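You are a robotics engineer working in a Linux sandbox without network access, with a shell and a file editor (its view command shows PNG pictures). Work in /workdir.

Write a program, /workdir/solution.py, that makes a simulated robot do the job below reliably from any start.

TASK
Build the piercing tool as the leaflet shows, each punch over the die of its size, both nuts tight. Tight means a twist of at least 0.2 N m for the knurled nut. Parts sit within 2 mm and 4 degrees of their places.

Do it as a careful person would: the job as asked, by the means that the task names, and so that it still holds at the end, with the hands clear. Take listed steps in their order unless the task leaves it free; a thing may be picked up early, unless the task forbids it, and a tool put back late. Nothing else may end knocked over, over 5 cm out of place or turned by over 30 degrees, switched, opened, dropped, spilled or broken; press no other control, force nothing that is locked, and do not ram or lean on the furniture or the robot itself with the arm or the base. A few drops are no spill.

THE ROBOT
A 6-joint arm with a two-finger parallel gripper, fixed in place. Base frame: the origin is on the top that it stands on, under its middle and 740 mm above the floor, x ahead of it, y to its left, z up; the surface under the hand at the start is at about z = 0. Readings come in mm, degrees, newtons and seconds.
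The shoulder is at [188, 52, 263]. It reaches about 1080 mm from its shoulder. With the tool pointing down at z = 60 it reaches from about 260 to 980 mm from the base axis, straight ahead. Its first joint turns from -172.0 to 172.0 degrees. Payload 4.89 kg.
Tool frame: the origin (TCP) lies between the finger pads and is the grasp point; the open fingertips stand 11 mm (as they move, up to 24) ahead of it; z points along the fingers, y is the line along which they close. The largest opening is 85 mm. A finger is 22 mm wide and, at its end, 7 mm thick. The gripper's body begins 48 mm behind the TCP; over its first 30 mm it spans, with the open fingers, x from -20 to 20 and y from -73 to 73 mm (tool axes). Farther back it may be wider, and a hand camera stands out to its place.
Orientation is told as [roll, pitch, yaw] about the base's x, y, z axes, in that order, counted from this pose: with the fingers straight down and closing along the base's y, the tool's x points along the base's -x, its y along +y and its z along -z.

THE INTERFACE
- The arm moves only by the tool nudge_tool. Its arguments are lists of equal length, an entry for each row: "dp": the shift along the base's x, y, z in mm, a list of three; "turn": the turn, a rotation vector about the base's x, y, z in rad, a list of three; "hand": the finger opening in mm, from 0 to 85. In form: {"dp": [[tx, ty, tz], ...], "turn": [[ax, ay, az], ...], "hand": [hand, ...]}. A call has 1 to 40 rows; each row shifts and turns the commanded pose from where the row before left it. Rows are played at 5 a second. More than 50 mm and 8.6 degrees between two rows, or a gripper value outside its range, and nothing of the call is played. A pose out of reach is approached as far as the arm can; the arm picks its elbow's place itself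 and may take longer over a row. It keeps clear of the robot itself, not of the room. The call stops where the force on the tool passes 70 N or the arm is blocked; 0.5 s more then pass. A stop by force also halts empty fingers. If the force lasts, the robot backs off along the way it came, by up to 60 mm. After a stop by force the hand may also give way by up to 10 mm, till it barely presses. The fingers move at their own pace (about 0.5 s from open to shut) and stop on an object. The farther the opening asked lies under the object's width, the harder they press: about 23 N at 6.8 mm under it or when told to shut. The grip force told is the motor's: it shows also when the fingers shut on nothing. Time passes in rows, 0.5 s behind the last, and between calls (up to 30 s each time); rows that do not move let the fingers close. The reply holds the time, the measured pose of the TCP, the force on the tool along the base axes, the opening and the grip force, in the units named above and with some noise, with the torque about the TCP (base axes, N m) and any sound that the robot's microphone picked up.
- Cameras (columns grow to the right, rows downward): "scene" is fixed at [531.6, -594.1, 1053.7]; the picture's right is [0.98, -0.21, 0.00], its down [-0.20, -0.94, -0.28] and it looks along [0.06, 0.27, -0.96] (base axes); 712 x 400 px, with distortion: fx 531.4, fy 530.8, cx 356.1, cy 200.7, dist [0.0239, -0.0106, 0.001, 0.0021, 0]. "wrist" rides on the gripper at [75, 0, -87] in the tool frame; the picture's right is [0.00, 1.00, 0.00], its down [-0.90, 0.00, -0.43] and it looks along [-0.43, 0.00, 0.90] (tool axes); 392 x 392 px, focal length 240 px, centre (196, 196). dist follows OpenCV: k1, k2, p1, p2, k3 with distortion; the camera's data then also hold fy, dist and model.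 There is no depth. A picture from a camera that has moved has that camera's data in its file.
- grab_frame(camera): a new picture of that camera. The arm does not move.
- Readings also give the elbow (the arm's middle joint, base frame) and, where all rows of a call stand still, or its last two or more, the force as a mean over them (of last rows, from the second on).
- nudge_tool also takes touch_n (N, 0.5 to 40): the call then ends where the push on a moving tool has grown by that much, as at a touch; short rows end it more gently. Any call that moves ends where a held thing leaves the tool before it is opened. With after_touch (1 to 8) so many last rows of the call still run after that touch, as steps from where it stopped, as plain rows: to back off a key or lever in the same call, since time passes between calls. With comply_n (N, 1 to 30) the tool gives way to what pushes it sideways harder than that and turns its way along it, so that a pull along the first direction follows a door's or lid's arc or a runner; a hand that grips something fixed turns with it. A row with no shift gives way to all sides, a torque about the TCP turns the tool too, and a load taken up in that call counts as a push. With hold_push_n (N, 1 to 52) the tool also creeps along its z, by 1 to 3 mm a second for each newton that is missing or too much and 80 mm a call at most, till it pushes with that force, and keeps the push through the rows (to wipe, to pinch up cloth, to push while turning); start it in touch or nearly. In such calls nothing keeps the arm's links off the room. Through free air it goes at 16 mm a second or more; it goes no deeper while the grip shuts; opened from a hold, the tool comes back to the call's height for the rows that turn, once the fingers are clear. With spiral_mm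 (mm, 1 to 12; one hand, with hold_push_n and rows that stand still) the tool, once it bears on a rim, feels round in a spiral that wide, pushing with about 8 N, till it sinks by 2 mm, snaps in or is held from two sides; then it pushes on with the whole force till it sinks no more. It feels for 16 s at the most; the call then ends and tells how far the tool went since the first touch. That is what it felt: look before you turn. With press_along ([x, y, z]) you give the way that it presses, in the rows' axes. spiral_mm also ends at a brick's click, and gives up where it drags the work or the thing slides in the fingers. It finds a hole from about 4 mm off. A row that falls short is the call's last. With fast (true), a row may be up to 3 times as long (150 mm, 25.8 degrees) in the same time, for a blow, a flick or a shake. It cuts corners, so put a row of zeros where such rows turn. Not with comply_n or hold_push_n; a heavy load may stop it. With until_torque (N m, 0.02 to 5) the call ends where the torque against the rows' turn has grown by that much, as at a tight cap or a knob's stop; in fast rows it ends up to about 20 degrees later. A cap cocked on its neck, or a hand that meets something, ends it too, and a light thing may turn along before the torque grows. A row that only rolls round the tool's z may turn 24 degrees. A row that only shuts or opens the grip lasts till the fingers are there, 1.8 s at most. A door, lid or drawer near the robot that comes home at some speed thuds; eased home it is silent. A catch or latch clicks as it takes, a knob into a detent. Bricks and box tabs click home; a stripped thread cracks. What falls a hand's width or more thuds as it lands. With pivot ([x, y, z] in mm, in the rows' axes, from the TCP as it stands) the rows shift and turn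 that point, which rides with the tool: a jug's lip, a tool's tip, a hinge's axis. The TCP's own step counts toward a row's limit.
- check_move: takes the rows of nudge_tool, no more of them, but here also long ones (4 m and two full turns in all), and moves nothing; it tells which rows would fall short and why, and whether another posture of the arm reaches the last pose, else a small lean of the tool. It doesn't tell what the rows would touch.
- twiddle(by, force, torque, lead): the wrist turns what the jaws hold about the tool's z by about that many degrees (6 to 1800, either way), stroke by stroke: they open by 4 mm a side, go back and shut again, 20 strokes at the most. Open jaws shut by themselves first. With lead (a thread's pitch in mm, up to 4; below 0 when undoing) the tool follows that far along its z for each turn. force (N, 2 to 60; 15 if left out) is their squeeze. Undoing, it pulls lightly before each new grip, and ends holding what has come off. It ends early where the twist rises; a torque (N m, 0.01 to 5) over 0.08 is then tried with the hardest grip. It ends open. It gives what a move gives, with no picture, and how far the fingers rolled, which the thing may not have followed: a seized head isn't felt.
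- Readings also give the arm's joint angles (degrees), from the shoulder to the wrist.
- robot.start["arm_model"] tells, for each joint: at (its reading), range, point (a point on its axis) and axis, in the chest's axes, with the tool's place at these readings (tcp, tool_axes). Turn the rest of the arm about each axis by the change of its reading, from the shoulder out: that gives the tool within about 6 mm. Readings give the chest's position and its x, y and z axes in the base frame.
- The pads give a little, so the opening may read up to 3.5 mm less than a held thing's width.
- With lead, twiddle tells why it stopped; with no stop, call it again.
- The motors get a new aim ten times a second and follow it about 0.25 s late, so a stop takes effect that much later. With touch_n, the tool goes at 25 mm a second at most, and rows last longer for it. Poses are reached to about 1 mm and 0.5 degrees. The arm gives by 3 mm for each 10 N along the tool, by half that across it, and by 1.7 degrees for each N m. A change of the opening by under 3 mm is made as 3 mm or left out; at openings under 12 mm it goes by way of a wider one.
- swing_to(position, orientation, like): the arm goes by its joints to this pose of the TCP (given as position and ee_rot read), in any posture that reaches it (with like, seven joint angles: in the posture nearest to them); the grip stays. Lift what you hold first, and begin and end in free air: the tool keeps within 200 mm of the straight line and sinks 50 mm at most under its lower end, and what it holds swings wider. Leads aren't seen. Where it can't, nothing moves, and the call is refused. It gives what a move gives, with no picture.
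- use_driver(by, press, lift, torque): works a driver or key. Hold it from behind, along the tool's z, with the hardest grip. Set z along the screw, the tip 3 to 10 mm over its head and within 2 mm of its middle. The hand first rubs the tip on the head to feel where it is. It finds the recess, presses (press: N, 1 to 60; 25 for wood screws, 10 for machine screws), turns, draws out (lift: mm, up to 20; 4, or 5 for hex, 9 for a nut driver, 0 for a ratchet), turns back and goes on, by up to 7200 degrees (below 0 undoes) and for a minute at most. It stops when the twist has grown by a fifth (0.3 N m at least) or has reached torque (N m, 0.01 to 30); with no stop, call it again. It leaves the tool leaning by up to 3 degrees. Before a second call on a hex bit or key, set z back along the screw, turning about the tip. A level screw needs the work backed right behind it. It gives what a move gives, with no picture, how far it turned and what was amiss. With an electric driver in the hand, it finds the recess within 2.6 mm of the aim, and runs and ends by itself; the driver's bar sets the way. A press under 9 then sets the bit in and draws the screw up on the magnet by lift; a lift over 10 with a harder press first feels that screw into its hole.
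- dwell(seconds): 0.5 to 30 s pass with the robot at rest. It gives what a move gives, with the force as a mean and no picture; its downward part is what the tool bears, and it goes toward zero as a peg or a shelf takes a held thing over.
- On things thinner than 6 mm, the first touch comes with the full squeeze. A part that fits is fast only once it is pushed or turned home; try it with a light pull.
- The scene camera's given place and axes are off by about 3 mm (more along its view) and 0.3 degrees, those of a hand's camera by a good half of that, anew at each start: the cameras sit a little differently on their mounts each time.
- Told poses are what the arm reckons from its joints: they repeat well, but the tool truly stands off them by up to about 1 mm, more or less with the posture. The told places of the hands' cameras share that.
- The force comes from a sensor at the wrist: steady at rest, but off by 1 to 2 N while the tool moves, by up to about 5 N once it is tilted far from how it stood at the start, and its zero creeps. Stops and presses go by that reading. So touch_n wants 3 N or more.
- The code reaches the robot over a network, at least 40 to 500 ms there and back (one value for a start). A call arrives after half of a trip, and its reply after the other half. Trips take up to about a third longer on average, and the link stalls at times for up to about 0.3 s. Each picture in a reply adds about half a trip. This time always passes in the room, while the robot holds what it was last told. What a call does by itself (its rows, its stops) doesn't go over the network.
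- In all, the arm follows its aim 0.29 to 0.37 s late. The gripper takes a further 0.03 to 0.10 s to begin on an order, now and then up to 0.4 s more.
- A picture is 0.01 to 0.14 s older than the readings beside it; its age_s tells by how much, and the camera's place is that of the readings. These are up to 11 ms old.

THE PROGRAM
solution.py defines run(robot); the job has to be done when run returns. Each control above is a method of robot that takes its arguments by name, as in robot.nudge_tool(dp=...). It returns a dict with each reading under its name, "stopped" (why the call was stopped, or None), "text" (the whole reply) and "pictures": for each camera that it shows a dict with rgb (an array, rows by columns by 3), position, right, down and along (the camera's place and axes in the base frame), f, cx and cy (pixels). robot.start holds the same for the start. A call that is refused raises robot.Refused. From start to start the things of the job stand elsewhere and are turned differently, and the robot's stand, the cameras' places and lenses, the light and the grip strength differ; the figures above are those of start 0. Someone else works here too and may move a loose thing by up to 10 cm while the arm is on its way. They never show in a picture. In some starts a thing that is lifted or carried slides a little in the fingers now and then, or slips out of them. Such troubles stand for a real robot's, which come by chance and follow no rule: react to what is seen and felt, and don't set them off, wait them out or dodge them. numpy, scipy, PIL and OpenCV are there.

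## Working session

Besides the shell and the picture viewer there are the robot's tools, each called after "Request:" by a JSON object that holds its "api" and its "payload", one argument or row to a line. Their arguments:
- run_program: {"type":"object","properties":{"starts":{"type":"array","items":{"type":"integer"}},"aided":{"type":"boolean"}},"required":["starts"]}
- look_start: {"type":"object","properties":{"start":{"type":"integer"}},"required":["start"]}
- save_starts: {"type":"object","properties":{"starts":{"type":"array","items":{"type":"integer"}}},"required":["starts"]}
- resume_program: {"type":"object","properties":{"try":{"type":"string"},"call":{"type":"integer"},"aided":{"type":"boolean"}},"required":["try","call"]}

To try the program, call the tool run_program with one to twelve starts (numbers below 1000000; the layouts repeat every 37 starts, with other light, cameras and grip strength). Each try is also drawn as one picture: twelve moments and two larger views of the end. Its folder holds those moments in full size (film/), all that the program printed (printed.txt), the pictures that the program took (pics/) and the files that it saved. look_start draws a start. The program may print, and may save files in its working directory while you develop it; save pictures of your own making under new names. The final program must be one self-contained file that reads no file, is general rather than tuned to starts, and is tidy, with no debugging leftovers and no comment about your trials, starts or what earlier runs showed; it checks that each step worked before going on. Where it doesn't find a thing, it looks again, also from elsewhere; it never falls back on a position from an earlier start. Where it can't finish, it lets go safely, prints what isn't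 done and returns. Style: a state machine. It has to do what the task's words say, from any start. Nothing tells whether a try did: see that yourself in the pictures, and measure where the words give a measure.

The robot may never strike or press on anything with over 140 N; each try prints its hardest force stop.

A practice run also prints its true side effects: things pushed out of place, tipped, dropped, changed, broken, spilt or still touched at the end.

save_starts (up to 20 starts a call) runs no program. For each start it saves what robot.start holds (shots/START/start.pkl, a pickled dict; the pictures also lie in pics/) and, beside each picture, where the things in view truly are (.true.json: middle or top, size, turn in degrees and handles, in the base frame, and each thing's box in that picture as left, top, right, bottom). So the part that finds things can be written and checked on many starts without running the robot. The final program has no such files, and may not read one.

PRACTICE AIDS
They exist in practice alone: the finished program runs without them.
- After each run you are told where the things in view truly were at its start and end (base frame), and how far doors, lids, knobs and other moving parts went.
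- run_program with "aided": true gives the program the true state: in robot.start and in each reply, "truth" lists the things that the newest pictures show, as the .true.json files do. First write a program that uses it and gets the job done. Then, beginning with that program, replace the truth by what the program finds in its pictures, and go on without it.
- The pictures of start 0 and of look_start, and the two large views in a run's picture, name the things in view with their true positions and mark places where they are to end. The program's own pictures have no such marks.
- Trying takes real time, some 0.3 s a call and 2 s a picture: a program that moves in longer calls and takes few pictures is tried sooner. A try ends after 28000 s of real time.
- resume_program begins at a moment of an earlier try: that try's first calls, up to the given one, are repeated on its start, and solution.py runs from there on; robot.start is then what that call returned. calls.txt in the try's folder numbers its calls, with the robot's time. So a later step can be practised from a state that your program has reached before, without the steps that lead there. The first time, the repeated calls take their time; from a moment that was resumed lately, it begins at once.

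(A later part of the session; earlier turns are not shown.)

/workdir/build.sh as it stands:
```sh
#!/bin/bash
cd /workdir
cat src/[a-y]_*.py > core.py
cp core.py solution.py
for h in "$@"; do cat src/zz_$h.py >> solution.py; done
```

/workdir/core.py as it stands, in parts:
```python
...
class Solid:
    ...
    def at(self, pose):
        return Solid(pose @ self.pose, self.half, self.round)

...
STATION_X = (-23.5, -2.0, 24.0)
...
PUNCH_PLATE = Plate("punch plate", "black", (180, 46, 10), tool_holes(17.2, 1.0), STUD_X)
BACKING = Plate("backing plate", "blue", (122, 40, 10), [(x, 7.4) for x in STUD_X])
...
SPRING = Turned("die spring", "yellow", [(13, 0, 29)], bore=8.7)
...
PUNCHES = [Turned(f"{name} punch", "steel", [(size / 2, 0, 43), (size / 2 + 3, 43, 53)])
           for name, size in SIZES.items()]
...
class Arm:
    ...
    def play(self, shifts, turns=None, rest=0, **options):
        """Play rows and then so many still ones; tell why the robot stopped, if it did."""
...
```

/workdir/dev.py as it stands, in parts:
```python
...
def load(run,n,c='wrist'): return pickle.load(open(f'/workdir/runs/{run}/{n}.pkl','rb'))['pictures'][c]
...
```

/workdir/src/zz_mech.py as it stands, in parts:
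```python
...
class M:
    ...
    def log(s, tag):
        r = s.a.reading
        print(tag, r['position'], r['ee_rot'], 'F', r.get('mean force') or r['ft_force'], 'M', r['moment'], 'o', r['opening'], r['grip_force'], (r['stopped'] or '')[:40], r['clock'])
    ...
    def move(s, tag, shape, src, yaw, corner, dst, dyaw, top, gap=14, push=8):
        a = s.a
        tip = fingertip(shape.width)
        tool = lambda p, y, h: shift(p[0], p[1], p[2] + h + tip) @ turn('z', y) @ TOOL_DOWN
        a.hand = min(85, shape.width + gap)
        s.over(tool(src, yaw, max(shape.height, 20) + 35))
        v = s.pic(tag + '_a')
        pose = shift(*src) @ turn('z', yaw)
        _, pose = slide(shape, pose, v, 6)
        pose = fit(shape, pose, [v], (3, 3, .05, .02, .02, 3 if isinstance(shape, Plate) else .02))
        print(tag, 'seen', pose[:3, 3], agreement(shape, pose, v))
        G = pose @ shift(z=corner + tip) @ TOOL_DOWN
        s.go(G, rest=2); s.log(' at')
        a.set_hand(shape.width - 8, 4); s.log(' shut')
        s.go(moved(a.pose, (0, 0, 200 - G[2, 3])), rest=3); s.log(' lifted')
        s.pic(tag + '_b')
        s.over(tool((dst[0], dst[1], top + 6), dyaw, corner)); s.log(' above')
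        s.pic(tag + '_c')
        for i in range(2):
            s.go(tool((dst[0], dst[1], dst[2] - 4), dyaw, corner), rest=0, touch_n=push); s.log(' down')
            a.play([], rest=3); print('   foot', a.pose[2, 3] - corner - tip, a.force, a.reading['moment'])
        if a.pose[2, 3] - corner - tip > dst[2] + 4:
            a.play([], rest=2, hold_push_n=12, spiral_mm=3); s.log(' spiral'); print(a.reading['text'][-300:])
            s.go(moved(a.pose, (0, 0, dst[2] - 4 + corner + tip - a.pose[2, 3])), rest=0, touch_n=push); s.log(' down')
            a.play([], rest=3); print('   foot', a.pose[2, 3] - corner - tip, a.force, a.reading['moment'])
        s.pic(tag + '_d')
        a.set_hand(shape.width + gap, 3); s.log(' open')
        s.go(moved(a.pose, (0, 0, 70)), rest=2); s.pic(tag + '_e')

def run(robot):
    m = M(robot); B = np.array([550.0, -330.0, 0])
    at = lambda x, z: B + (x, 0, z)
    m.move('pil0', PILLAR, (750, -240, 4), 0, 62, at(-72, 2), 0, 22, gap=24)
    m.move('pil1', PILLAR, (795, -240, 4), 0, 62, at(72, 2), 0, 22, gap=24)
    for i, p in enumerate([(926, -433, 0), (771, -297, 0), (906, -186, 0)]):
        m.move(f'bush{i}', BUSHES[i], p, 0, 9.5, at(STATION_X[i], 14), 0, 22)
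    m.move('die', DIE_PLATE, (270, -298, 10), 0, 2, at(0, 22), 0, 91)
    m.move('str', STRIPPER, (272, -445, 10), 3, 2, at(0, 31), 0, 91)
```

View /workdir/runs/008_start0/film.png

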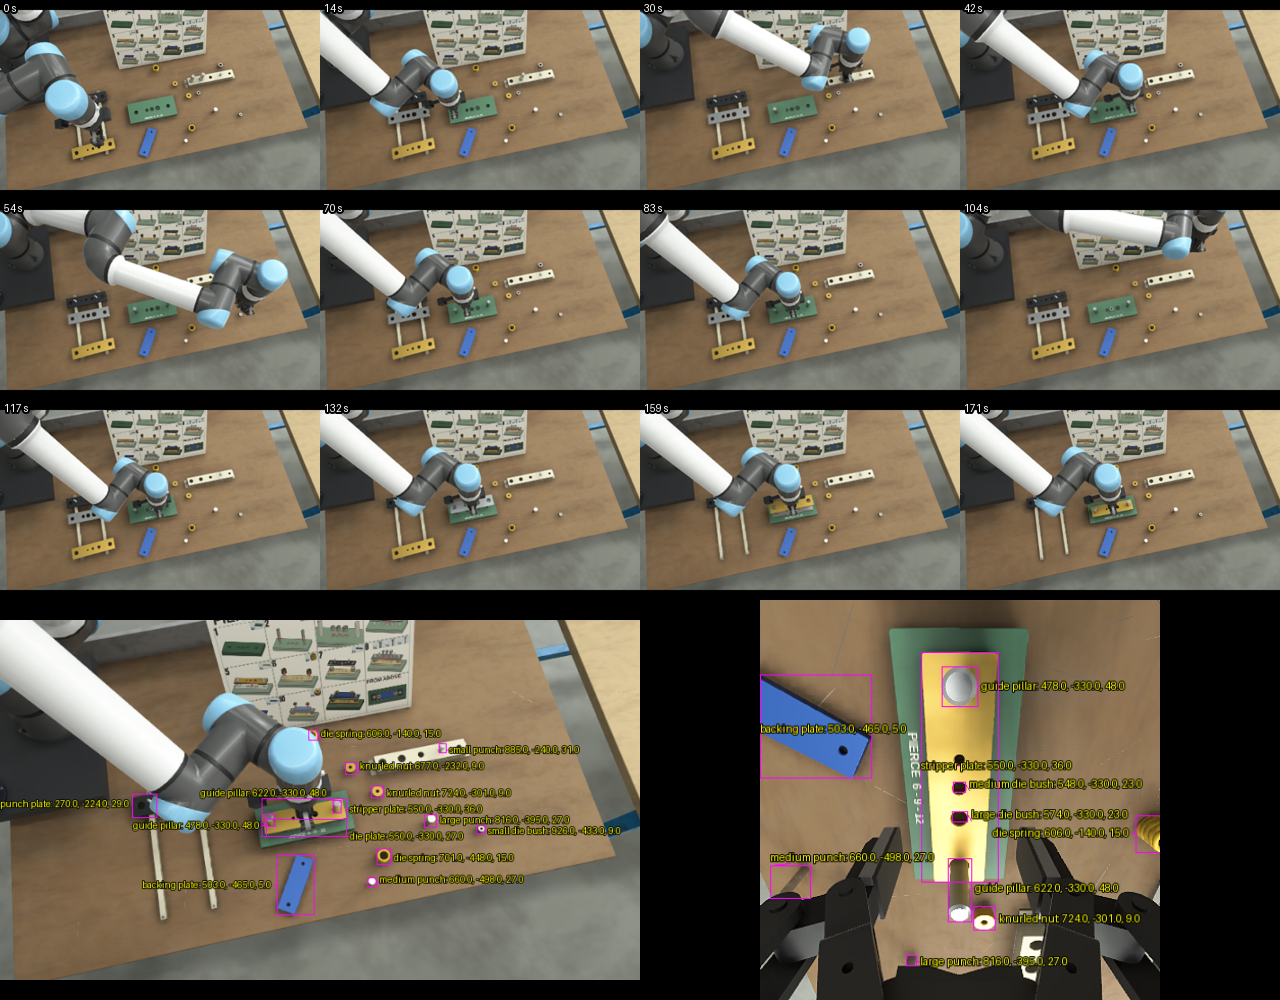

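```bash
cd /workdir && python3 - <<'E'
p='src/zz_mech.py'; s=open(p).read()
s=s[:s.index("    m.move('pil0'")]+'''    m.move('sp0', SPRING, (701, -448, 0), 0, 8, at(-72, 41), 0, 91)
    m.move('sp1', SPRING, (606, -140, 0), 0, 8, at(72, 41), 0, 91)
    m.move('pp', PUNCH_PLATE, (270, -224, 10), 0, 2, at(0, 66), 0, 91)
    m.move('pu0', PUNCHES[0], (885, -240, 4), 0, 44.5, at(STATION_X[0], 36), 0, 112)
    m.move('pu1', PUNCHES[1], (660, -498, 0), 0, 44.5, at(STATION_X[1], 36), 0, 112)
    m.move('pu2', PUNCHES[2], (816, -395, 0), 0, 44.5, at(STATION_X[2], 36), 0, 112)
    m.move('back', BACKING, (503, -465, 0), 59, 2, at(0, 88), 0, 112)
'''
open(p,'w').write(s)
E
./build.sh mech; tail -3 runs/008_start0/calls.txt
```

```text
110 169.1 s nudge_tool
111 170.8 s nudge_tool
112 171.0 s grab_frame
```

Request:
{"api": "resume_program", "payload": {
  "try": "008_start0",
  "call": 112
}}

```text
start 0: the program ran to its end; ended at 344 s after 112 calls; force stops 0; side effects: none; picture: runs/009_start0/film.png
truly, at the start (base frame, mm): guide pillar middle [750.0, -240.0, 48.0], turned 0.0 degrees; guide pillar middle [795.0, -240.0, 48.0], turned 0.0 degrees; small die bush middle [926.0, -433.0, 9.0], turned -23.0 degrees; medium die bush middle [771.0, -297.0, 9.0], turned -175.0 degrees; large die bush middle [906.0, -186.0, 9.0], turned -30.0 degrees; die plate middle [270.0, -298.0, 15.0], turned 0.0 degrees; stripper plate middle [272.0, -445.0, 15.0], turned 3.0 degrees; die spring middle [701.0, -448.0, 15.0], turned 85.0 degrees; die spring middle [606.0, -140.0, 15.0], turned -159.0 degrees; punch plate middle [270.0, -224.0, 29.0], turned 0.0 degrees; small punch middle [885.0, -240.0, 31.0], turned 0.0 degrees; medium punch middle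 [660.0, -498.0, 27.0], turned -105.0 degrees; large punch middle [816.0, -395.0, 27.0], turned -152.0 degrees; backing plate middle [503.0, -465.0, 5.0], turned -121.0 degrees; knurled nut middle [677.0, -232.0, 9.0], turned 14.0 degrees; knurled nut middle [724.0, -301.0, 9.0], turned -60.0 degrees
truly, at the end (base frame, mm): guide pillar middle [478.0, -330.0, 48.0], turned 0.0 degrees; guide pillar middle [622.0, -330.0, 48.0], turned 0.0 degrees; small die bush middle [926.0, -433.0, 9.0], turned -23.0 degrees; die plate middle [550.0, -330.0, 27.0], turned 0.0 degrees; stripper plate middle [550.0, -330.0, 36.0], turned 0.0 degrees; die spring middle [478.0, -330.0, 56.0], turned 84.0 degrees; die spring middle [542.0, -172.0, 15.0], turned -161.0 degrees; punch plate middle [270.0, -220.0, 29.0], turned -1.0 degrees; backing plate middle [550.0, -329.0, 89.0], turned 180.0 degrees; knurled nut middle [677.0, -232.0, 9.0], turned 14.0 degrees; knurled nut middle [724.0, -301.0, 9.0], turned -60.0 degrees; tool bolster middle [550.0, -330.0, 11.0], turned 0.0 degrees; piercing tool leaflet middle [648.0, -10.0, 133.0], turned -1.0 degrees
548.1, -330.0, 187.0] [-0.1, 0.1, 0.0] F [-0.22, 0.38, -0.18] M [-0.03, -0.05, -0.01] o 14.8 13.4  281.9
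 down [547.9, -329.8, 101.5] [-0.1, 0.0, 0.0] F [-0.3, 0.0, -0.6] M [-0.17, -0.05, 0.0] o 14.8 14.0  286.6
   foot 32.328180818769965 [-0.12  0.37 -0.67] [-0.12, -0.05, 0.01]
 down [548.0, -329.8, 101.3] [-0.1, 0.1, 0.0] F [-0.1, 0.5, -0.8] M [-0.11, -0.01, 0.01] o 14.8 13.5  289.1
   foot 32.328180818769965 [-0.24  0.47 -0.73] [-0.12, -0.04, 0.0]
 open [548.0, -329.9, 101.4] [0.2, 0.0, 0.0] F [-0.27, 0.42, 0.13] M [-0.05, -0.03, 0.01] o 29.2 0.0  292.6
pu2 seen [ 815.63 -395.74   -0.  ] (0.7075562965103539, np.float64(1.0))
 at [815.4, -395.2, 68.8] [-0.3, 0.1, 0.0] F [-0.02, 0.04, -0.03] M [0.0, -0.04, 0.0] o 32.0 0.2  299.7
 shut [815.4, -395.2, 69.0] [-0.3, 0.0, 0.0] F [-0.49, 0.37, 0.41] M [-0.02, -0.08, -0.01] o 18.0 15.8  301.6
 lifted [815.0, -395.2, 199.8] [-0.3, 0.1, 0.0] F [-0.53, 0.46, -0.57] M [-0.03, 0.01, -0.03] o 18.0 15.3  303.7
 above [574.3, -329.9, 186.6] [0.2, 0.0, 0.1] F [-0.33, 0.33, -0.46] M [-0.03, -0.04, -0.01] o 18.0 16.1  306.9
 down [574.1, -330.1, 101.8] [0.2, 0.0, 0.1] F [-0.3, 0.4, -0.1] M [-0.06, -0.03, 0.01] o 18.0 16.1  311.5
   foot 32.79477375708724 [-0.23  0.4  -0.19] [-0.04, -0.05, 0.0]
 down [574.1, -330.1, 100.3] [-0.3, 0.1, 0.1] F [-0.4, 0.6, -0.2] M [-0.1, -0.04, 0.0] o 18.0 15.4  314.1
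   foot 31.394773757087236 [-0.23  0.43 -0.38] [-0.13, -0.04, 0.0]
 open [574.1, -330.1, 100.3] [-0.3, 0.1, 0.1] F [-0.25, 0.39, 0.11] M [-0.05, -0.01, 0.0] o 32.0 0.1  317.6
back seen [ 503.02 -466.15    0.  ] (0.9303746246463909, np.float64(1.0))
 at [503.0, -465.8, 24.1] [0.0, -0.2, 58.9] F [-0.18, 0.14, -0.2] M [-0.01, -0.08, -0.02] o 54.0 0.0  325.3
 shut [502.8, -465.6, 24.2] [-0.1, 0.2, 58.9] F [-0.39, 0.78, 0.63] M [-0.13, -0.01, -0.02] o 40.0 22.9  327.1
 lifted [502.8, -466.3, 199.5] [-0.1, 0.2, 58.9] F [-0.78, 0.68, -3.92] M [-0.03, -0.06, -0.01] o 40.0 22.9  329.4
 above [550.1, -330.4, 143.0] [0.0, -0.2, 0.0] F [-0.07, 0.17, -3.86] M [-0.08, -0.04, 0.01] o 40.0 23.0  333.2
 down [550.1, -330.2, 108.2] [0.1, -0.2, 0.0] F [-0.1, 0.7, -3.6] M [-0.1, -0.01, 0.0] o 40.0 22.0  335.8
   foot 83.60655334781299 [-0.2   0.49 -3.65] [-0.11, -0.01, 0.0]
 down [550.2, -330.4, 109.2] [0.1, 0.3, 0.0] F [-0.1, 0.4, -3.5] M [-0.06, -0.01, 0.0] o 40.0 23.3  338.4
   foot 84.40655334781299 [-0.13  0.45 -3.57] [-0.03, 0.02, 0.0]
 open [550.2, -330.3, 109.1] [0.2, 0.3, 0.0] F [-0.27, 0.35, -0.64] M [-0.07, -0.01, 0.0] o 53.5 0.0  341.9
```

```bash
cd /workdir && cut -c1-170 runs/009_start0/printed.txt | head -52
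```

```text
sp0 seen [ 700.72 -448.      0.  ] (0.5997197153600733, np.float64(1.0))
 at [700.5, -448.0, 32.5] [-0.2, 0.1, -0.1] F [-0.11, 0.12, 0.5] M [-0.05, -0.04, 0.0] o 39.5 0.0  176.4
 shut [700.6, -448.0, 32.7] [0.2, -0.1, -0.1] F [-0.27, 0.38, 1.28] M [-0.03, -0.11, 0.01] o 27.2 19.5  178.3
 lifted [700.9, -447.8, 200.0] [0.3, 0.0, -0.1] F [-0.25, 0.53, -0.36] M [-0.03, 0.02, -0.01] o 27.2 19.5  180.6
 above [477.9, -330.3, 128.8] [-0.2, 0.1, -0.1] F [-0.08, -0.02, -0.42] M [-0.07, -0.1, 0.01] o 27.2 20.1  184.0
 down [478.0, -330.3, 73.4] [-0.2, 0.1, -0.1] F [-0.5, 0.5, 0.9] M [-0.07, -0.08, 0.0] o 27.2 19.2 stopped in row 2: the force on the tool  187.8
   foot 41.365273736082514 [-0.33  0.33  0.73] [-0.04, -0.07, 0.01]
 down [478.1, -330.3, 73.4] [-0.1, 0.0, -0.1] F [-0.1, 0.4, 1.2] M [-0.05, -0.1, 0.0] o 27.2 19.6 stopped in row 1: the force on the tool  190.5
   foot 41.365273736082514 [-0.07  0.46  0.79] [-0.05, -0.07, 0.0]
 open [478.0, -330.3, 73.3] [-0.2, 0.1, -0.1] F [-0.19, 0.33, 0.52] M [-0.09, -0.05, 0.0] o 40.5 0.1  194.0
sp1 seen [ 606.14 -140.4    -0.  ] (0.576765756071195, np.float64(1.0))
 at [606.3, -140.2, 31.9] [0.1, 0.1, 0.4] F [-0.08, 0.16, 0.0] M [-0.01, -0.09, 0.0] o 40.5 0.0  201.5
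 shut [606.3, -140.2, 31.9] [0.1, 0.1, 0.4] F [-0.67, 0.2, 0.09] M [-0.03, -0.06, 0.0] o 18.5 0.1  203.4
 lifted [606.2, -140.1, 199.9] [0.1, 0.1, 0.4] F [-0.5, 0.69, 0.28] M [-0.1, -0.04, -0.02] o 18.5 0.1  205.7
 above [622.0, -329.9, 129.1] [0.1, 0.1, -0.1] F [0.03, -0.12, 0.18] M [0.03, -0.05, 0.01] o 18.5 0.1  208.8
 down [621.7, -330.1, 69.3] [0.1, 0.1, -0.1] F [-0.3, 0.4, 0.9] M [-0.07, -0.05, 0.0] o 18.5 0.0  212.5
   foot 37.16527373608251 [-0.34  0.2   0.72] [-0.06, -0.04, 0.0]
 down [621.5, -329.9, 69.2] [0.0, -0.4, -0.1] F [-0.2, 0.1, 0.7] M [-0.03, -0.02, -0.01] o 18.5 0.0  215.0
   foot 37.16527373608251 [-0.34  0.12  0.66] [-0.05, -0.02, -0.01]
 open [622.1, -330.1, 68.6] [0.0, -0.4, -0.1] F [-0.39, 0.5, 0.7] M [-0.12, -0.08, 0.0] o 40.5 0.0  218.5
pp seen [ 269.06 -224.54    9.97] (0.5957328865632366, np.float64(1.0))
 at [269.4, -225.2, 33.8] [0.1, 0.1, -0.1] F [0.21, -0.04, 0.35] M [-0.05, 0.0, 0.0] o 60.5 0.1  226.6
 shut [269.5, -225.4, 33.6] [0.1, 0.0, -0.1] F [-0.09, 0.82, 1.77] M [-0.12, 0.0, -0.01] o 46.0 22.0  228.5
 lifted [268.9, -224.6, 199.9] [-0.1, 0.0, -0.1] F [-0.96, 2.03, 0.64] M [-0.02, -0.02, -0.02] o 36.0 0.0 stopped in row 6: the held thing left th 230.2
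 above [550.8, -330.0, 120.8] [0.0, 0.0, -0.1] F [0.09, 0.35, 0.0] M [-0.15, -0.06, 0.0] o 38.8 0.0  233.8
 down [549.5, -330.0, 85.9] [-0.1, 0.0, -0.1] F [-0.1, 0.5, 0.6] M [-0.08, -0.01, 0.01] o 38.8 0.2  236.4
   foot 61.96424524090144 [-0.21  0.5   0.55] [-0.09, -0.01, 0.0]
 down [550.5, -330.2, 86.1] [-0.1, 0.0, -0.1] F [-0.3, 0.7, 0.2] M [-0.1, -0.03, -0.01] o 38.8 0.1  238.9
   foot 62.26424524090144 [-0.18  0.76  0.27] [-0.13, 0.0, 0.01]
 open [550.5, -330.3, 86.1] [-0.1, 0.0, 0.4] F [-0.37, 0.72, 0.3] M [-0.15, -0.06, 0.01] o 60.0 0.0  242.4
pu0 seen [ 885.32 -240.86    4.  ] (0.4190161837310109, np.float64(1.0))
 at [884.7, -241.5, 73.0] [0.2, -0.1, -0.1] F [0.2, 0.46, -0.09] M [-0.09, -0.01, 0.02] o 26.0 0.2  249.7
 shut [884.7, -241.5, 73.2] [0.2, -0.1, -0.1] F [-0.22, 0.47, 0.41] M [-0.03, -0.03, 0.01] o 12.0 15.4  251.6
 lifted [884.7, -241.3, 199.2] [0.1, 0.0, -0.1] F [-0.46, 0.85, -0.2] M [-0.11, -0.03, -0.02] o 12.0 15.6  253.7
 above [526.4, -329.9, 187.7] [0.1, 0.1, -0.1] F [-0.27, 0.4, 0.14] M [-0.08, -0.03, 0.0] o 12.0 15.9  257.5
 down [526.8, -330.3, 100.5] [0.1, 0.1, -0.1] F [0.0, 0.6, 0.5] M [-0.09, 0.0, 0.0] o 12.0 15.2  262.2
   foot 31.50078261402161 [-0.07  0.39  0.56] [-0.08, 0.0, 0.0]
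 down [527.1, -330.5, 101.4] [-0.4, 0.2, -0.1] F [-0.2, 0.7, -0.1] M [-0.09, -0.03, 0.0] o 12.0 15.6  264.8
   foot 32.400782614021615 [-0.18  0.57 -0.07] [-0.07, -0.02, 0.0]
 open [527.1, -330.4, 101.3] [-0.4, 0.2, 0.4] F [-0.21, 0.5, 0.0] M [-0.05, -0.04, 0.0] o 26.0 0.0  268.2
pu1 seen [ 659.28 -498.47   -0.  ] (0.6340888361704629, np.float64(1.0))
 at [659.4, -498.4, 69.0] [0.1, -0.2, 0.0] F [-0.08, 0.4, -0.22] M [-0.13, -0.1, 0.0] o 28.8 0.1  274.9
 shut [659.4, -498.4, 69.4] [0.1, -0.2, -0.3] F [-0.49, 0.75, 0.14] M [-0.12, -0.08, -0.01] o 14.8 13.8  276.8
 lifted [659.3, -499.1, 200.3] [0.1, -0.2, -0.3] F [-0.38, 0.95, -0.48] M [-0.08, -0.04, -0.02] o 14.8 13.6  278.9
 above [548.1, -330.0, 187.0] [-0.1, 0.1, 0.0] F [-0.22, 0.38, -0.18] M [-0.03, -0.05, -0.01] o 14.8 13.4  281.9
 down [547.9, -329.8, 101.5] [-0.1, 0.0, 0.0] F [-0.3, 0.0, -0.6] M [-0.17, -0.05, 0.0] o 14.8 14.0  286.6
   foot 32.328180818769965 [-0.12  0.37 -0.67] [-0.12, -0.05, 0.01]
 down [548.0, -329.8, 101.3] [-0.1, 0.1, 0.0] F [-0.1, 0.5, -0.8] M [-0.11, -0.01, 0.01] o 14.8 13.5  289.1
   foot 32.328180818769965 [-0.24  0.47 -0.73] [-0.12, -0.04, 0.0]
 open [548.0, -329.9, 101.4] [0.2, 0.0, 0.0] F [-0.27, 0.42, 0.13] M [-0.05, -0.03, 0.01] o 29.2 0.0  292.6
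pu2 seen [ 815.63 -395.74   -0.  ] (0.7075562965103539, np.float64(1.0))
 at [815.4, -395.2, 68.8] [-0.3, 0.1, 0.0] F [-0.02, 0.04, -0.03] M [0.0, -0.04, 0.0] o 32.0 0.2  299.7
```

View /workdir/runs/009_start0/film.png

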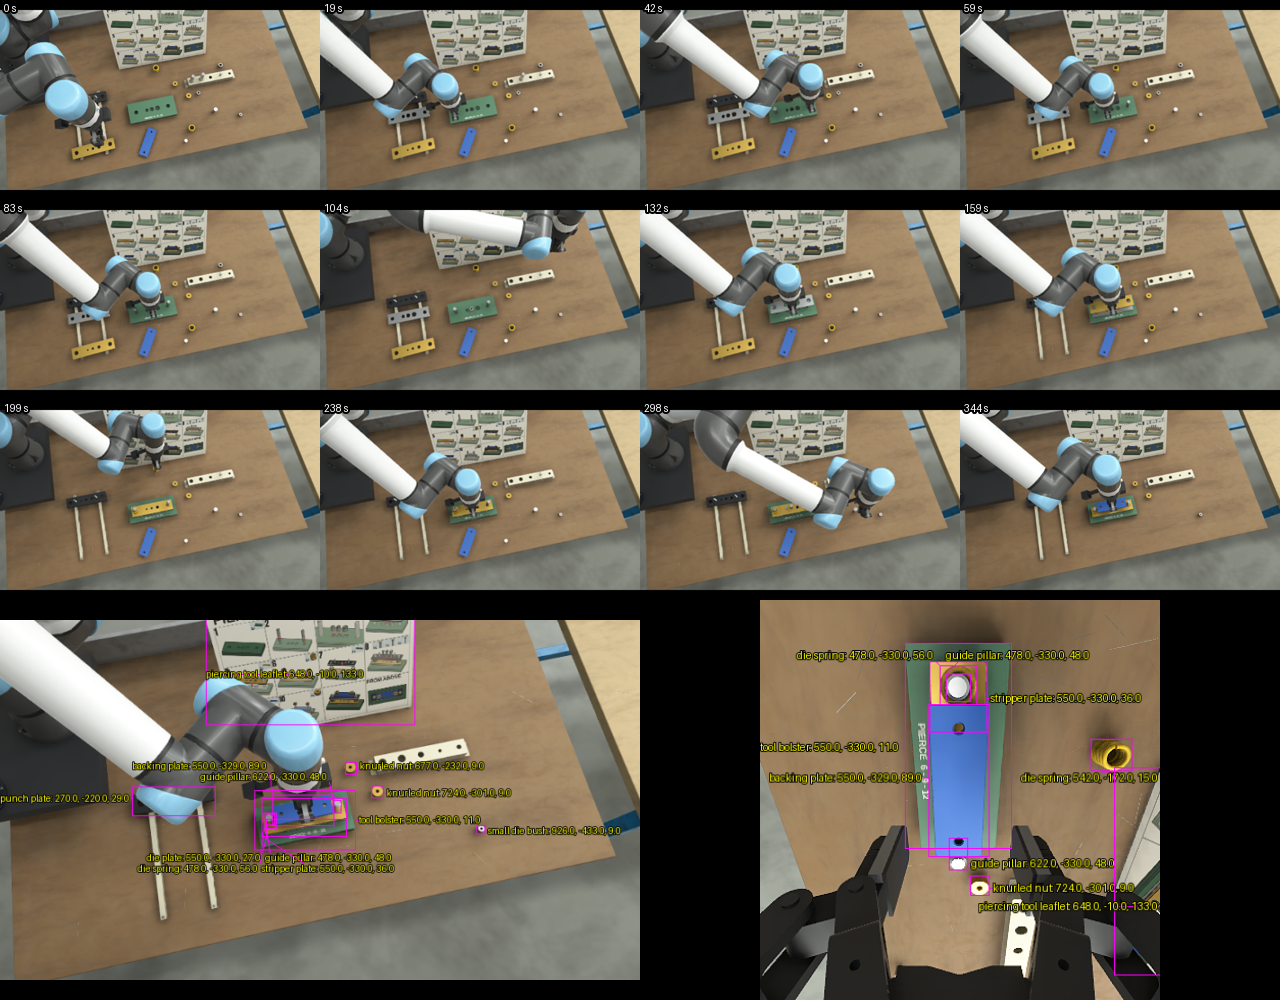

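```bash
cd /workdir && python3 - <<'E'
from dev import *
for n in ('pp_b','sp1_b'):
    d=pickle.load(open(f'runs/009_start0/{n}.pkl','rb')); print(d['state']['text']); print(d['state'].keys()); print('----'); print(d['text'])
ims=[]
for n in ('sp1_a','sp1_b','pp_a','pp_b','sp0_b','sp0_c','sp0_d','sp0_e','pu0_b','pu1_c','pu2_d','back_b'):
    ims.append(load('009_start0',n)['rgb'][...,::-1])
cv2.imwrite('tmp/m1.png',np.vstack([np.hstack(ims[i:i+4]) for i in (0,4,8)]))
E
sed -n 20,45p runs/009_start0/calls.txt
```

```text
clock: 230.2
position: [268.9, -224.6, 199.9]
ee_rot: [-0.1, 0.0, -0.1]
ft_force: [-0.2, 0.1, 0.0]
mean force: [-0.96, 2.03, 0.64]
moment: [-0.02, -0.02, -0.02]
opening: 36.0
grip_force: 0.0
joint angles: [-73.0, -20.6, 0.0, 144.6, 124.0, 90.0, -72.9]
elbow: [22.9, 145.1, 660.8]
joints allow a turn about the tool's z of: [240.0, -100.0]
chest position: [0.2, -0.2, 262.9]
chest axes: [[1.0, 0.0001, 0.0], [-0.0001, 1.0, 0.0], [0.0, 0.0, 1.0]]
stopped in row 6: the held thing left the tool; the commanded pose is now the measured one
dict_keys(['stopped', 'text', 'clock', 'position', 'ee_rot', 'ft_force', 'mean force', 'moment', 'opening', 'grip_force', 'joint angles', 'elbow', "joints allow a turn about the tool's z of", 'chest position', 'chest axes', 'stopped in row 6', 'pictures'])
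----
taken
clock: 205.7
position: [606.2, -140.1, 199.9]
ee_rot: [0.1, 0.1, 0.4]
ft_force: [-0.3, 0.7, -0.2]
mean force: [-0.5, 0.69, 0.28]
moment: [-0.1, -0.04, -0.02]
opening: 18.5
grip_force: 0.1
joint angles: [-28.2, 17.5, 0.0, 107.7, 125.1, 90.0, -28.5]
elbow: [176.1, -54.1, 668.2]
joints allow a turn about the tool's z of: [200.0, -140.0]
chest position: [0.2, -0.2, 262.9]
chest axes: [[1.0, 0.0, 0.0], [0.0, 1.0, 0.0], [0.0, 0.0, 1.0]]
dict_keys(['stopped', 'text', 'clock', 'position', 'ee_rot', 'ft_force', 'mean force', 'moment', 'opening', 'grip_force', 'joint angles', 'elbow', "joints allow a turn about the tool's z of", 'chest position', 'chest axes', 'pictures'])
----
taken
20 31.9 s nudge_tool
21 34.0 s nudge_tool
22 34.2 s grab_frame
23 37.2 s nudge_tool
24 37.4 s grab_frame
25 39.6 s nudge_tool
26 41.1 s nudge_tool
27 42.4 s nudge_tool
28 43.9 s nudge_tool
29 44.1 s grab_frame
30 45.9 s nudge_tool
31 47.6 s nudge_tool
32 47.8 s grab_frame
33 50.5 s nudge_tool
34 50.8 s grab_frame
35 52.0 s nudge_tool
36 53.9 s nudge_tool
37 54.9 s nudge_tool
38 55.1 s grab_frame
39 59.4 s nudge_tool
40 59.6 s grab_frame
41 61.5 s nudge_tool
42 63.0 s nudge_tool
43 64.5 s nudge_tool
44 66.0 s nudge_tool
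45 66.2 s grab_frame
```

View /workdir/tmp/m1.png

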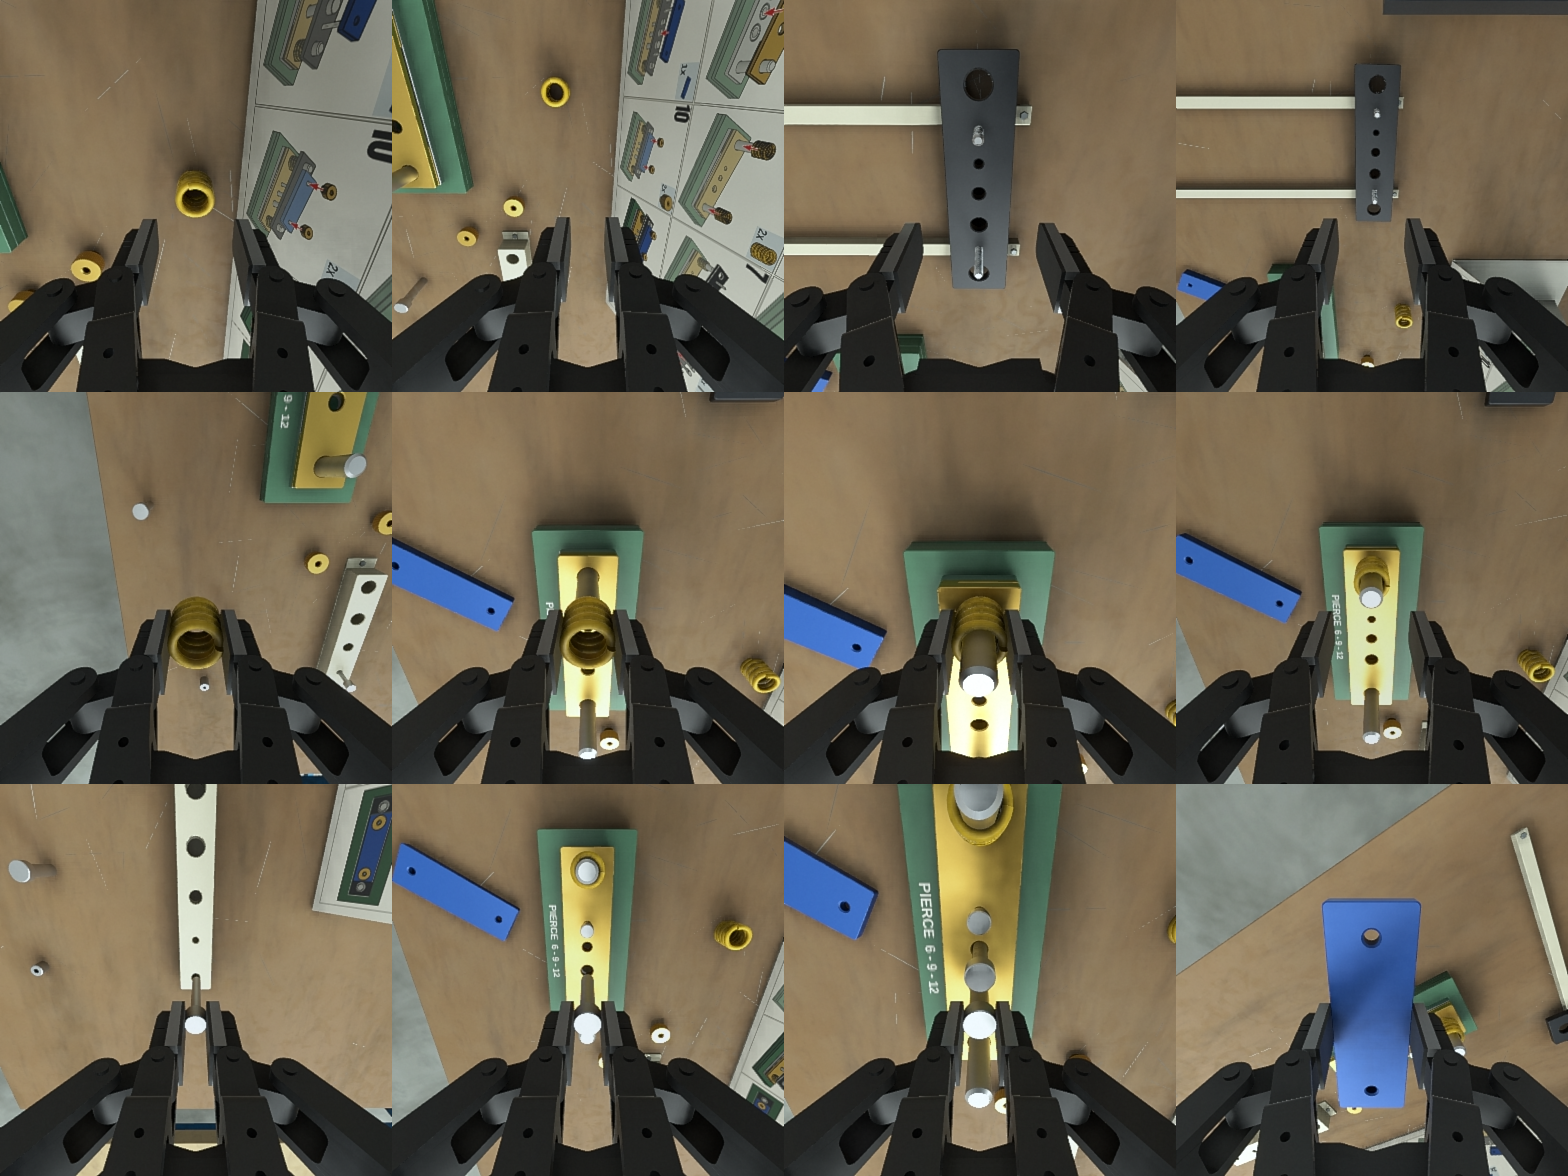

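```bash
cd /workdir && python3 - <<'E'
p='src/zz_mech.py'; s=open(p).read()
s=s.replace("""s.log(' lifted')
""","""s.log(' lifted')
        if a.reading['grip_force'] < 5:
            print(a.reading['text']); a.play([], rest=3); print(a.reading['text'])
            return s.move(tag + 'r', shape, src, yaw, corner, dst, dyaw, top, gap, push)
""")
s=s[:s.index("    m.move('sp0'")]+'''    m.move('sp1', SPRING, (542, -172, 0), 0, 8, at(72, 41), 0, 91)
    m.move('pp', PUNCH_PLATE, (270, -224, 10), 0, 2, at(0, 70), 0, 91)
    m.move('pu0', PUNCHES[0], (885, -240, 4), 0, 44.5, at(STATION_X[0], 37), 0, 112)
    m.move('pu1', PUNCHES[1], (660, -498, 0), 0, 44.5, at(STATION_X[1], 37), 0, 112)
    m.move('pu2', PUNCHES[2], (816, -395, 0), 0, 44.5, at(STATION_X[2], 37), 0, 112)
    m.move('back', BACKING, (503, -465, 0), 59, 2, at(0, 88), 0, 112)
'''
open(p,'w').write(s)
E
./build.sh mech; sed -n 126,138p runs/009_start0/calls.txt
```

```text
126 194.0 s nudge_tool
127 195.7 s nudge_tool
128 195.9 s grab_frame
129 199.5 s nudge_tool
130 199.7 s grab_frame
131 201.5 s nudge_tool
132 203.4 s nudge_tool
133 205.7 s nudge_tool
134 205.8 s grab_frame
135 208.8 s nudge_tool
136 209.1 s grab_frame
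137 212.5 s nudge_tool
138 213.9 s nudge_tool
```

Request:
{"api": "resume_program", "payload": {
  "try": "009_start0",
  "call": 134
}}

```text
start 0: the program ran to its end; ended at 358 s after 96 calls; force stops 0; side effects: none; picture: runs/010_start0/film.png
truly, at the start (base frame, mm): guide pillar middle [750.0, -240.0, 48.0], turned 0.0 degrees; guide pillar middle [795.0, -240.0, 48.0], turned 0.0 degrees; small die bush middle [926.0, -433.0, 9.0], turned -23.0 degrees; medium die bush middle [771.0, -297.0, 9.0], turned -175.0 degrees; large die bush middle [906.0, -186.0, 9.0], turned -30.0 degrees; die plate middle [270.0, -298.0, 15.0], turned 0.0 degrees; stripper plate middle [272.0, -445.0, 15.0], turned 3.0 degrees; die spring middle [701.0, -448.0, 15.0], turned 85.0 degrees; die spring middle [606.0, -140.0, 15.0], turned -159.0 degrees; punch plate middle [270.0, -224.0, 29.0], turned 0.0 degrees; small punch middle [885.0, -240.0, 31.0], turned 0.0 degrees; medium punch middle [660.0, -498.0, 27.0], turned -105.0 degrees; large punch middle [816.0, -395.0, 27.0], turned -152.0 degrees; backing plate middle [503.0, -465.0, 5.0], turned -121.0 degrees; knurled nut middle [677.0, -232.0, 9.0], turned 14.0 degrees; knurled nut middle [724.0, -301.0, 9.0], turned -60.0 degrees
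truly, at the end (base frame, mm): guide pillar middle [478.0, -330.0, 48.0], turned 0.0 degrees; guide pillar middle [622.0, -330.0, 48.0], turned 0.0 degrees; small die bush middle [926.0, -433.0, 9.0], turned -23.0 degrees; die plate middle [550.0, -330.0, 27.0], turned 0.0 degrees; stripper plate middle [550.0, -330.0, 36.0], turned 0.0 degrees; punch plate middle [550.0, -330.0, 90.0], turned 0.0 degrees; backing plate middle [551.0, -329.0, 94.0], turned -180.0 degrees; knurled nut middle [677.0, -232.0, 9.0], turned 14.0 degrees; knurled nut middle [724.0, -301.0, 9.0], turned -60.0 degrees; tool bolster middle [550.0, -330.0, 11.0], turned 0.0 degrees; piercing tool leaflet middle [648.0, -10.0, 133.0], turned -1.0 degrees
.1, 0.3] F [0.1, 0.5, 1.8] M [-0.11, -0.06, 0.0] o 14.8 13.7 stopped in row 2: the force on the tool  299.5
   foot 37.828180818769965 [-0.19  0.55  1.08] [-0.09, -0.1, -0.01]
 down [548.1, -330.3, 106.7] [0.0, 0.0, 0.0] F [-0.1, 0.5, 1.3] M [-0.09, -0.09, 0.0] o 14.8 14.4 stopped in row 1: the force on the tool  302.2
   foot 37.72818081876997 [-0.34  0.49  0.82] [-0.09, -0.09, -0.01]
 open [547.5, -330.2, 106.7] [0.0, 0.0, 0.0] F [-0.5, 0.65, 0.11] M [-0.1, -0.08, 0.0] o 29.2 0.1  305.7
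pu2 seen [ 815.56 -395.71   -0.  ] (0.6816064085280352, np.float64(1.0))
 at [815.3, -395.2, 68.6] [0.0, 0.0, 0.0] F [-0.03, 0.34, -0.19] M [-0.06, 0.02, 0.0] o 32.0 0.0  312.8
 shut [815.3, -395.2, 68.9] [0.0, 0.0, 0.0] F [0.05, 0.38, 0.25] M [-0.05, 0.0, 0.0] o 18.0 15.5  314.7
 lifted [814.9, -395.3, 199.7] [0.0, 0.0, 0.0] F [-0.77, 0.77, -1.01] M [-0.07, -0.09, -0.01] o 18.0 16.2  316.8
 above [574.4, -330.3, 187.1] [0.0, 0.0, 0.0] F [-0.42, 0.39, -0.47] M [-0.1, -0.02, 0.01] o 17.5 15.3  320.0
 down [574.1, -330.3, 104.8] [0.0, 0.0, 0.0] F [-1.9, 1.5, 5.2] M [-0.03, -0.04, 0.01] o 17.5 15.8  324.6
   foot 35.894773757087236 [-1.8   1.23  5.15] [-0.01, -0.01, 0.01]
 down [574.2, -330.3, 104.7] [-0.2, 0.0, 0.0] F [-4.3, 1.1, 11.3] M [-0.08, 0.01, -0.02] o 17.5 16.1  327.2
   foot 35.69477375708723 [-4.06  0.92 11.26] [-0.06, 0.04, -0.01]
 open [574.3, -330.3, 104.6] [-0.2, 0.0, 0.0] F [-0.4, 0.52, 0.31] M [-0.07, -0.04, 0.0] o 32.0 0.1  331.1
back seen [ 502.97 -466.25    0.  ] (0.9274344376688317, np.float64(1.0))
 at [502.3, -466.7, 23.9] [0.1, 0.0, 58.7] F [-0.09, 0.16, -0.05] M [-0.08, -0.04, 0.0] o 54.0 0.0  338.8
 shut [502.5, -466.9, 24.2] [0.1, 0.0, 58.7] F [-0.19, 0.37, 0.45] M [-0.12, -0.06, -0.02] o 40.0 22.8  340.6
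 lifted [502.1, -466.0, 199.3] [0.1, 0.0, 58.7] F [-0.38, 0.53, -3.82] M [-0.04, -0.01, -0.01] o 40.0 22.8  342.9
 above [550.6, -330.4, 142.9] [0.0, -0.1, 0.4] F [0.12, 0.22, -4.19] M [-0.09, 0.03, 0.0] o 40.0 22.4  346.7
 down [549.9, -330.4, 113.3] [0.0, 0.0, -0.1] F [0.0, 0.1, -2.3] M [-0.03, -0.01, 0.0] o 40.0 22.7 stopped in row 1: the force on the tool  349.5
   foot 88.60655334781299 [ 0.06  0.   -2.74] [-0.05, -0.01, 0.0]
 down [550.0, -330.2, 113.3] [0.0, 0.0, -0.1] F [0.2, -0.1, -2.2] M [-0.03, 0.0, -0.01] o 40.0 22.2 stopped in row 1: the force on the tool  352.2
   foot 88.60655334781299 [ 0.06  0.21 -2.72] [0.0, -0.06, 0.0]
 open [549.9, -330.3, 113.3] [0.0, 0.0, -0.1] F [-0.07, 0.24, -0.48] M [-0.04, 0.03, -0.01] o 53.5 0.0  355.7
```

```bash
cd /workdir && cut -c1-170 runs/010_start0/printed.txt | head -62; python3 - <<'E'
from dev import *
import glob
ims=[]
for n in ('pp_b','pp_c','pp_d','pp_e','pu0_c','pu0_e','pu1_e','pu2_e','back_c','back_d','back_e','sp1_e'):
    ims.append(load('010_start0',n)['rgb'][...,::-1])
cv2.imwrite('tmp/m1.png',np.vstack([np.hstack(ims[i:i+4]) for i in (0,4,8)]))
E
```

```text
sp1 seen [ 541.81 -172.78   -0.  ] (0.6358328306071679, np.float64(1.0))
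 at [542.1, -173.3, 32.2] [0.0, -0.2, -0.1] F [0.07, 0.1, 0.44] M [-0.08, -0.02, 0.0] o 40.5 0.0  210.7
 shut [542.0, -173.3, 32.2] [0.0, -0.2, -0.1] F [-0.42, 0.22, 0.75] M [-0.08, -0.08, 0.0] o 27.2 18.6  212.6
 lifted [542.3, -173.0, 199.6] [0.1, -0.2, -0.1] F [-0.59, 0.56, -0.36] M [-0.05, -0.04, -0.01] o 27.2 18.7  214.8
 above [622.3, -330.3, 129.6] [-0.2, 0.2, -0.1] F [-0.07, 0.3, -0.18] M [-0.11, -0.04, 0.0] o 27.2 18.9  217.8
 down [622.1, -330.5, 72.9] [-0.2, 0.1, -0.1] F [-0.3, 0.5, 0.7] M [-0.06, -0.06, 0.01] o 27.2 18.2 stopped in row 2: the force on the tool  221.6
   foot 40.865273736082514 [-0.34  0.44  0.32] [-0.07, -0.06, 0.01]
 down [622.1, -330.2, 72.9] [0.0, -0.1, -0.1] F [-0.4, 0.3, 0.8] M [-0.08, -0.04, 0.0] o 27.2 18.6 stopped in row 1: the force on the tool  224.6
   foot 40.865273736082514 [-0.5   0.63  0.4 ] [-0.09, -0.04, 0.0]
 open [622.1, -330.3, 72.9] [0.0, -0.1, -0.1] F [-0.42, 0.48, 0.31] M [-0.11, -0.06, 0.0] o 40.5 0.1  228.0
pp seen [ 269.28 -224.43    9.97] (0.6289285298482602, np.float64(1.0))
 at [268.2, -224.9, 33.5] [0.0, 0.0, -0.1] F [0.05, -0.07, 0.26] M [-0.06, 0.0, 0.01] o 60.5 0.0  236.2
 shut [269.6, -225.8, 33.1] [0.0, 0.0, 0.3] F [-0.22, 0.73, 1.52] M [-0.12, -0.02, -0.01] o 46.0 22.6  239.0
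 lifted [269.1, -225.3, 200.6] [0.0, 0.0, 0.3] F [-0.63, 1.3, -4.64] M [-0.07, -0.07, -0.01] o 46.0 22.8  241.2
 above [550.2, -330.2, 120.0] [0.0, 0.1, -0.2] F [0.53, 0.08, -5.28] M [-0.03, 0.02, 0.0] o 46.0 22.6  244.8
 down [550.0, -330.6, 93.8] [0.0, 0.0, -0.2] F [-0.4, 0.9, -1.6] M [-0.06, 0.13, -0.03] o 46.0 22.5 stopped in row 1: the force on the tool  247.5
   foot 70.06424524090144 [-0.24  0.6  -2.38] [-0.1, -0.07, 0.02]
 down [550.0, -330.4, 93.8] [-0.1, -0.1, 0.0] F [-0.4, 0.8, -1.4] M [-0.04, 0.11, -0.02] o 46.0 22.4 stopped in row 1: the force on the tool  250.4
   foot 69.96424524090145 [-0.3   0.61 -2.21] [-0.09, 0.22, -0.07]
 open [550.0, -330.5, 93.8] [-0.1, -0.1, 0.1] F [-0.18, 0.33, -0.08] M [-0.03, -0.02, -0.02] o 59.5 0.0  253.8
pu0 seen [ 885.41 -240.6     4.  ] (0.466899966053835, np.float64(1.0))
 at [885.7, -240.8, 72.6] [0.0, 0.3, 0.1] F [0.04, 0.28, 0.12] M [-0.09, -0.04, 0.0] o 25.5 0.0  261.1
 shut [885.7, -240.8, 72.7] [0.0, 0.3, 0.1] F [-0.02, 0.53, 1.05] M [-0.1, -0.01, 0.02] o 12.0 17.0  263.9
 lifted [885.7, -240.6, 198.6] [0.0, 0.3, 0.1] F [-0.36, 0.59, -0.7] M [-0.05, -0.03, -0.01] o 12.0 16.3  266.0
 above [526.2, -329.3, 186.9] [0.2, -0.3, -0.4] F [-0.17, 0.3, 0.0] M [-0.09, -0.01, -0.01] o 12.0 16.3  269.8
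 down [526.8, -330.0, 104.7] [0.0, 0.2, 0.1] F [-0.1, 0.3, 1.0] M [-0.08, -0.05, 0.02] o 12.0 17.1 stopped in row 2: the force on the tool  274.6
   foot 35.70078261402161 [-0.23  0.45  0.39] [-0.08, -0.06, 0.02]
 down [526.8, -330.0, 104.6] [0.0, 0.2, 0.1] F [-1.4, 1.4, 5.1] M [-0.04, -0.03, 0.01] o 12.0 16.7  277.2
   foot 35.600782614021604 [-1.26  1.53  5.18] [-0.05, 0.0, 0.01]
 open [526.8, -330.0, 104.6] [0.0, 0.2, 0.1] F [-0.29, 0.54, 0.26] M [-0.09, -0.08, 0.02] o 26.0 0.0  281.1
pu1 seen [ 659.59 -498.88   -0.  ] (0.7055445717609454, np.float64(1.0))
 at [659.5, -499.3, 69.2] [0.0, -0.1, 0.1] F [-0.03, 0.05, 0.14] M [-0.09, -0.04, 0.01] o 28.8 0.0  287.8
 shut [659.6, -499.3, 69.3] [-0.1, -0.1, -0.2] F [-0.29, 0.43, 0.45] M [-0.1, -0.04, 0.0] o 14.8 14.2  289.7
 lifted [659.7, -499.2, 200.3] [0.0, -0.1, -0.2] F [-0.66, 0.82, -0.69] M [-0.04, -0.02, -0.02] o 14.8 14.3  291.8
 above [548.6, -329.9, 187.0] [0.0, -0.1, -0.2] F [-0.12, 0.06, -0.19] M [-0.03, -0.02, 0.0] o 14.8 14.2  294.8
 down [548.1, -330.3, 106.8] [0.0, -0.1, 0.3] F [0.1, 0.5, 1.8] M [-0.11, -0.06, 0.0] o 14.8 13.7 stopped in row 2: the force on the tool  299.5
   foot 37.828180818769965 [-0.19  0.55  1.08] [-0.09, -0.1, -0.01]
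 down [548.1, -330.3, 106.7] [0.0, 0.0, 0.0] F [-0.1, 0.5, 1.3] M [-0.09, -0.09, 0.0] o 14.8 14.4 stopped in row 1: the force on the tool  302.2
   foot 37.72818081876997 [-0.34  0.49  0.82] [-0.09, -0.09, -0.01]
 open [547.5, -330.2, 106.7] [0.0, 0.0, 0.0] F [-0.5, 0.65, 0.11] M [-0.1, -0.08, 0.0] o 29.2 0.1  305.7
pu2 seen [ 815.56 -395.71   -0.  ] (0.6816064085280352, np.float64(1.0))
 at [815.3, -395.2, 68.6] [0.0, 0.0, 0.0] F [-0.03, 0.34, -0.19] M [-0.06, 0.02, 0.0] o 32.0 0.0  312.8
 shut [815.3, -395.2, 68.9] [0.0, 0.0, 0.0] F [0.05, 0.38, 0.25] M [-0.05, 0.0, 0.0] o 18.0 15.5  314.7
 lifted [814.9, -395.3, 199.7] [0.0, 0.0, 0.0] F [-0.77, 0.77, -1.01] M [-0.07, -0.09, -0.01] o 18.0 16.2  316.8
 above [574.4, -330.3, 187.1] [0.0, 0.0, 0.0] F [-0.42, 0.39, -0.47] M [-0.1, -0.02, 0.01] o 17.5 15.3  320.0
 down [574.1, -330.3, 104.8] [0.0, 0.0, 0.0] F [-1.9, 1.5, 5.2] M [-0.03, -0.04, 0.01] o 17.5 15.8  324.6
   foot 35.894773757087236 [-1.8   1.23  5.15] [-0.01, -0.01, 0.01]
 down [574.2, -330.3, 104.7] [-0.2, 0.0, 0.0] F [-4.3, 1.1, 11.3] M [-0.08, 0.01, -0.02] o 17.5 16.1  327.2
   foot 35.69477375708723 [-4.06  0.92 11.26] [-0.06, 0.04, -0.01]
 open [574.3, -330.3, 104.6] [-0.2, 0.0, 0.0] F [-0.4, 0.52, 0.31] M [-0.07, -0.04, 0.0] o 32.0 0.1  331.1
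back seen [ 502.97 -466.25    0.  ] (0.9274344376688317, np.float64(1.0))
 at [502.3, -466.7, 23.9] [0.1, 0.0, 58.7] F [-0.09, 0.16, -0.05] M [-0.08, -0.04, 0.0] o 54.0 0.0  338.8
 shut [502.5, -466.9, 24.2] [0.1, 0.0, 58.7] F [-0.19, 0.37, 0.45] M [-0.12, -0.06, -0.02] o 40.0 22.8  340.6
 lifted [502.1, -466.0, 199.3] [0.1, 0.0, 58.7] F [-0.38, 0.53, -3.82] M [-0.04, -0.01, -0.01] o 40.0 22.8  342.9
 above [550.6, -330.4, 142.9] [0.0, -0.1, 0.4] F [0.12, 0.22, -4.19] M [-0.09, 0.03, 0.0] o 40.0 22.4  346.7
 down [549.9, -330.4, 113.3] [0.0, 0.0, -0.1] F [0.0, 0.1, -2.3] M [-0.03, -0.01, 0.0] o 40.0 22.7 stopped in row 1: the force on the tool  349.5
   foot 88.60655334781299 [ 0.06  0.   -2.74] [-0.05, -0.01, 0.0]
 down [550.0, -330.2, 113.3] [0.0, 0.0, -0.1] F [0.2, -0.1, -2.2] M [-0.03, 0.0, -0.01] o 40.0 22.2 stopped in row 1: the force on the tool  352.2
   foot 88.60655334781299 [ 0.06  0.21 -2.72] [0.0, -0.06, 0.0]
 open [549.9, -330.3, 113.3] [0.0, 0.0, -0.1] F [-0.07, 0.24, -0.48] M [-0.04, 0.03, -0.01] o 53.5 0.0  355.7
```

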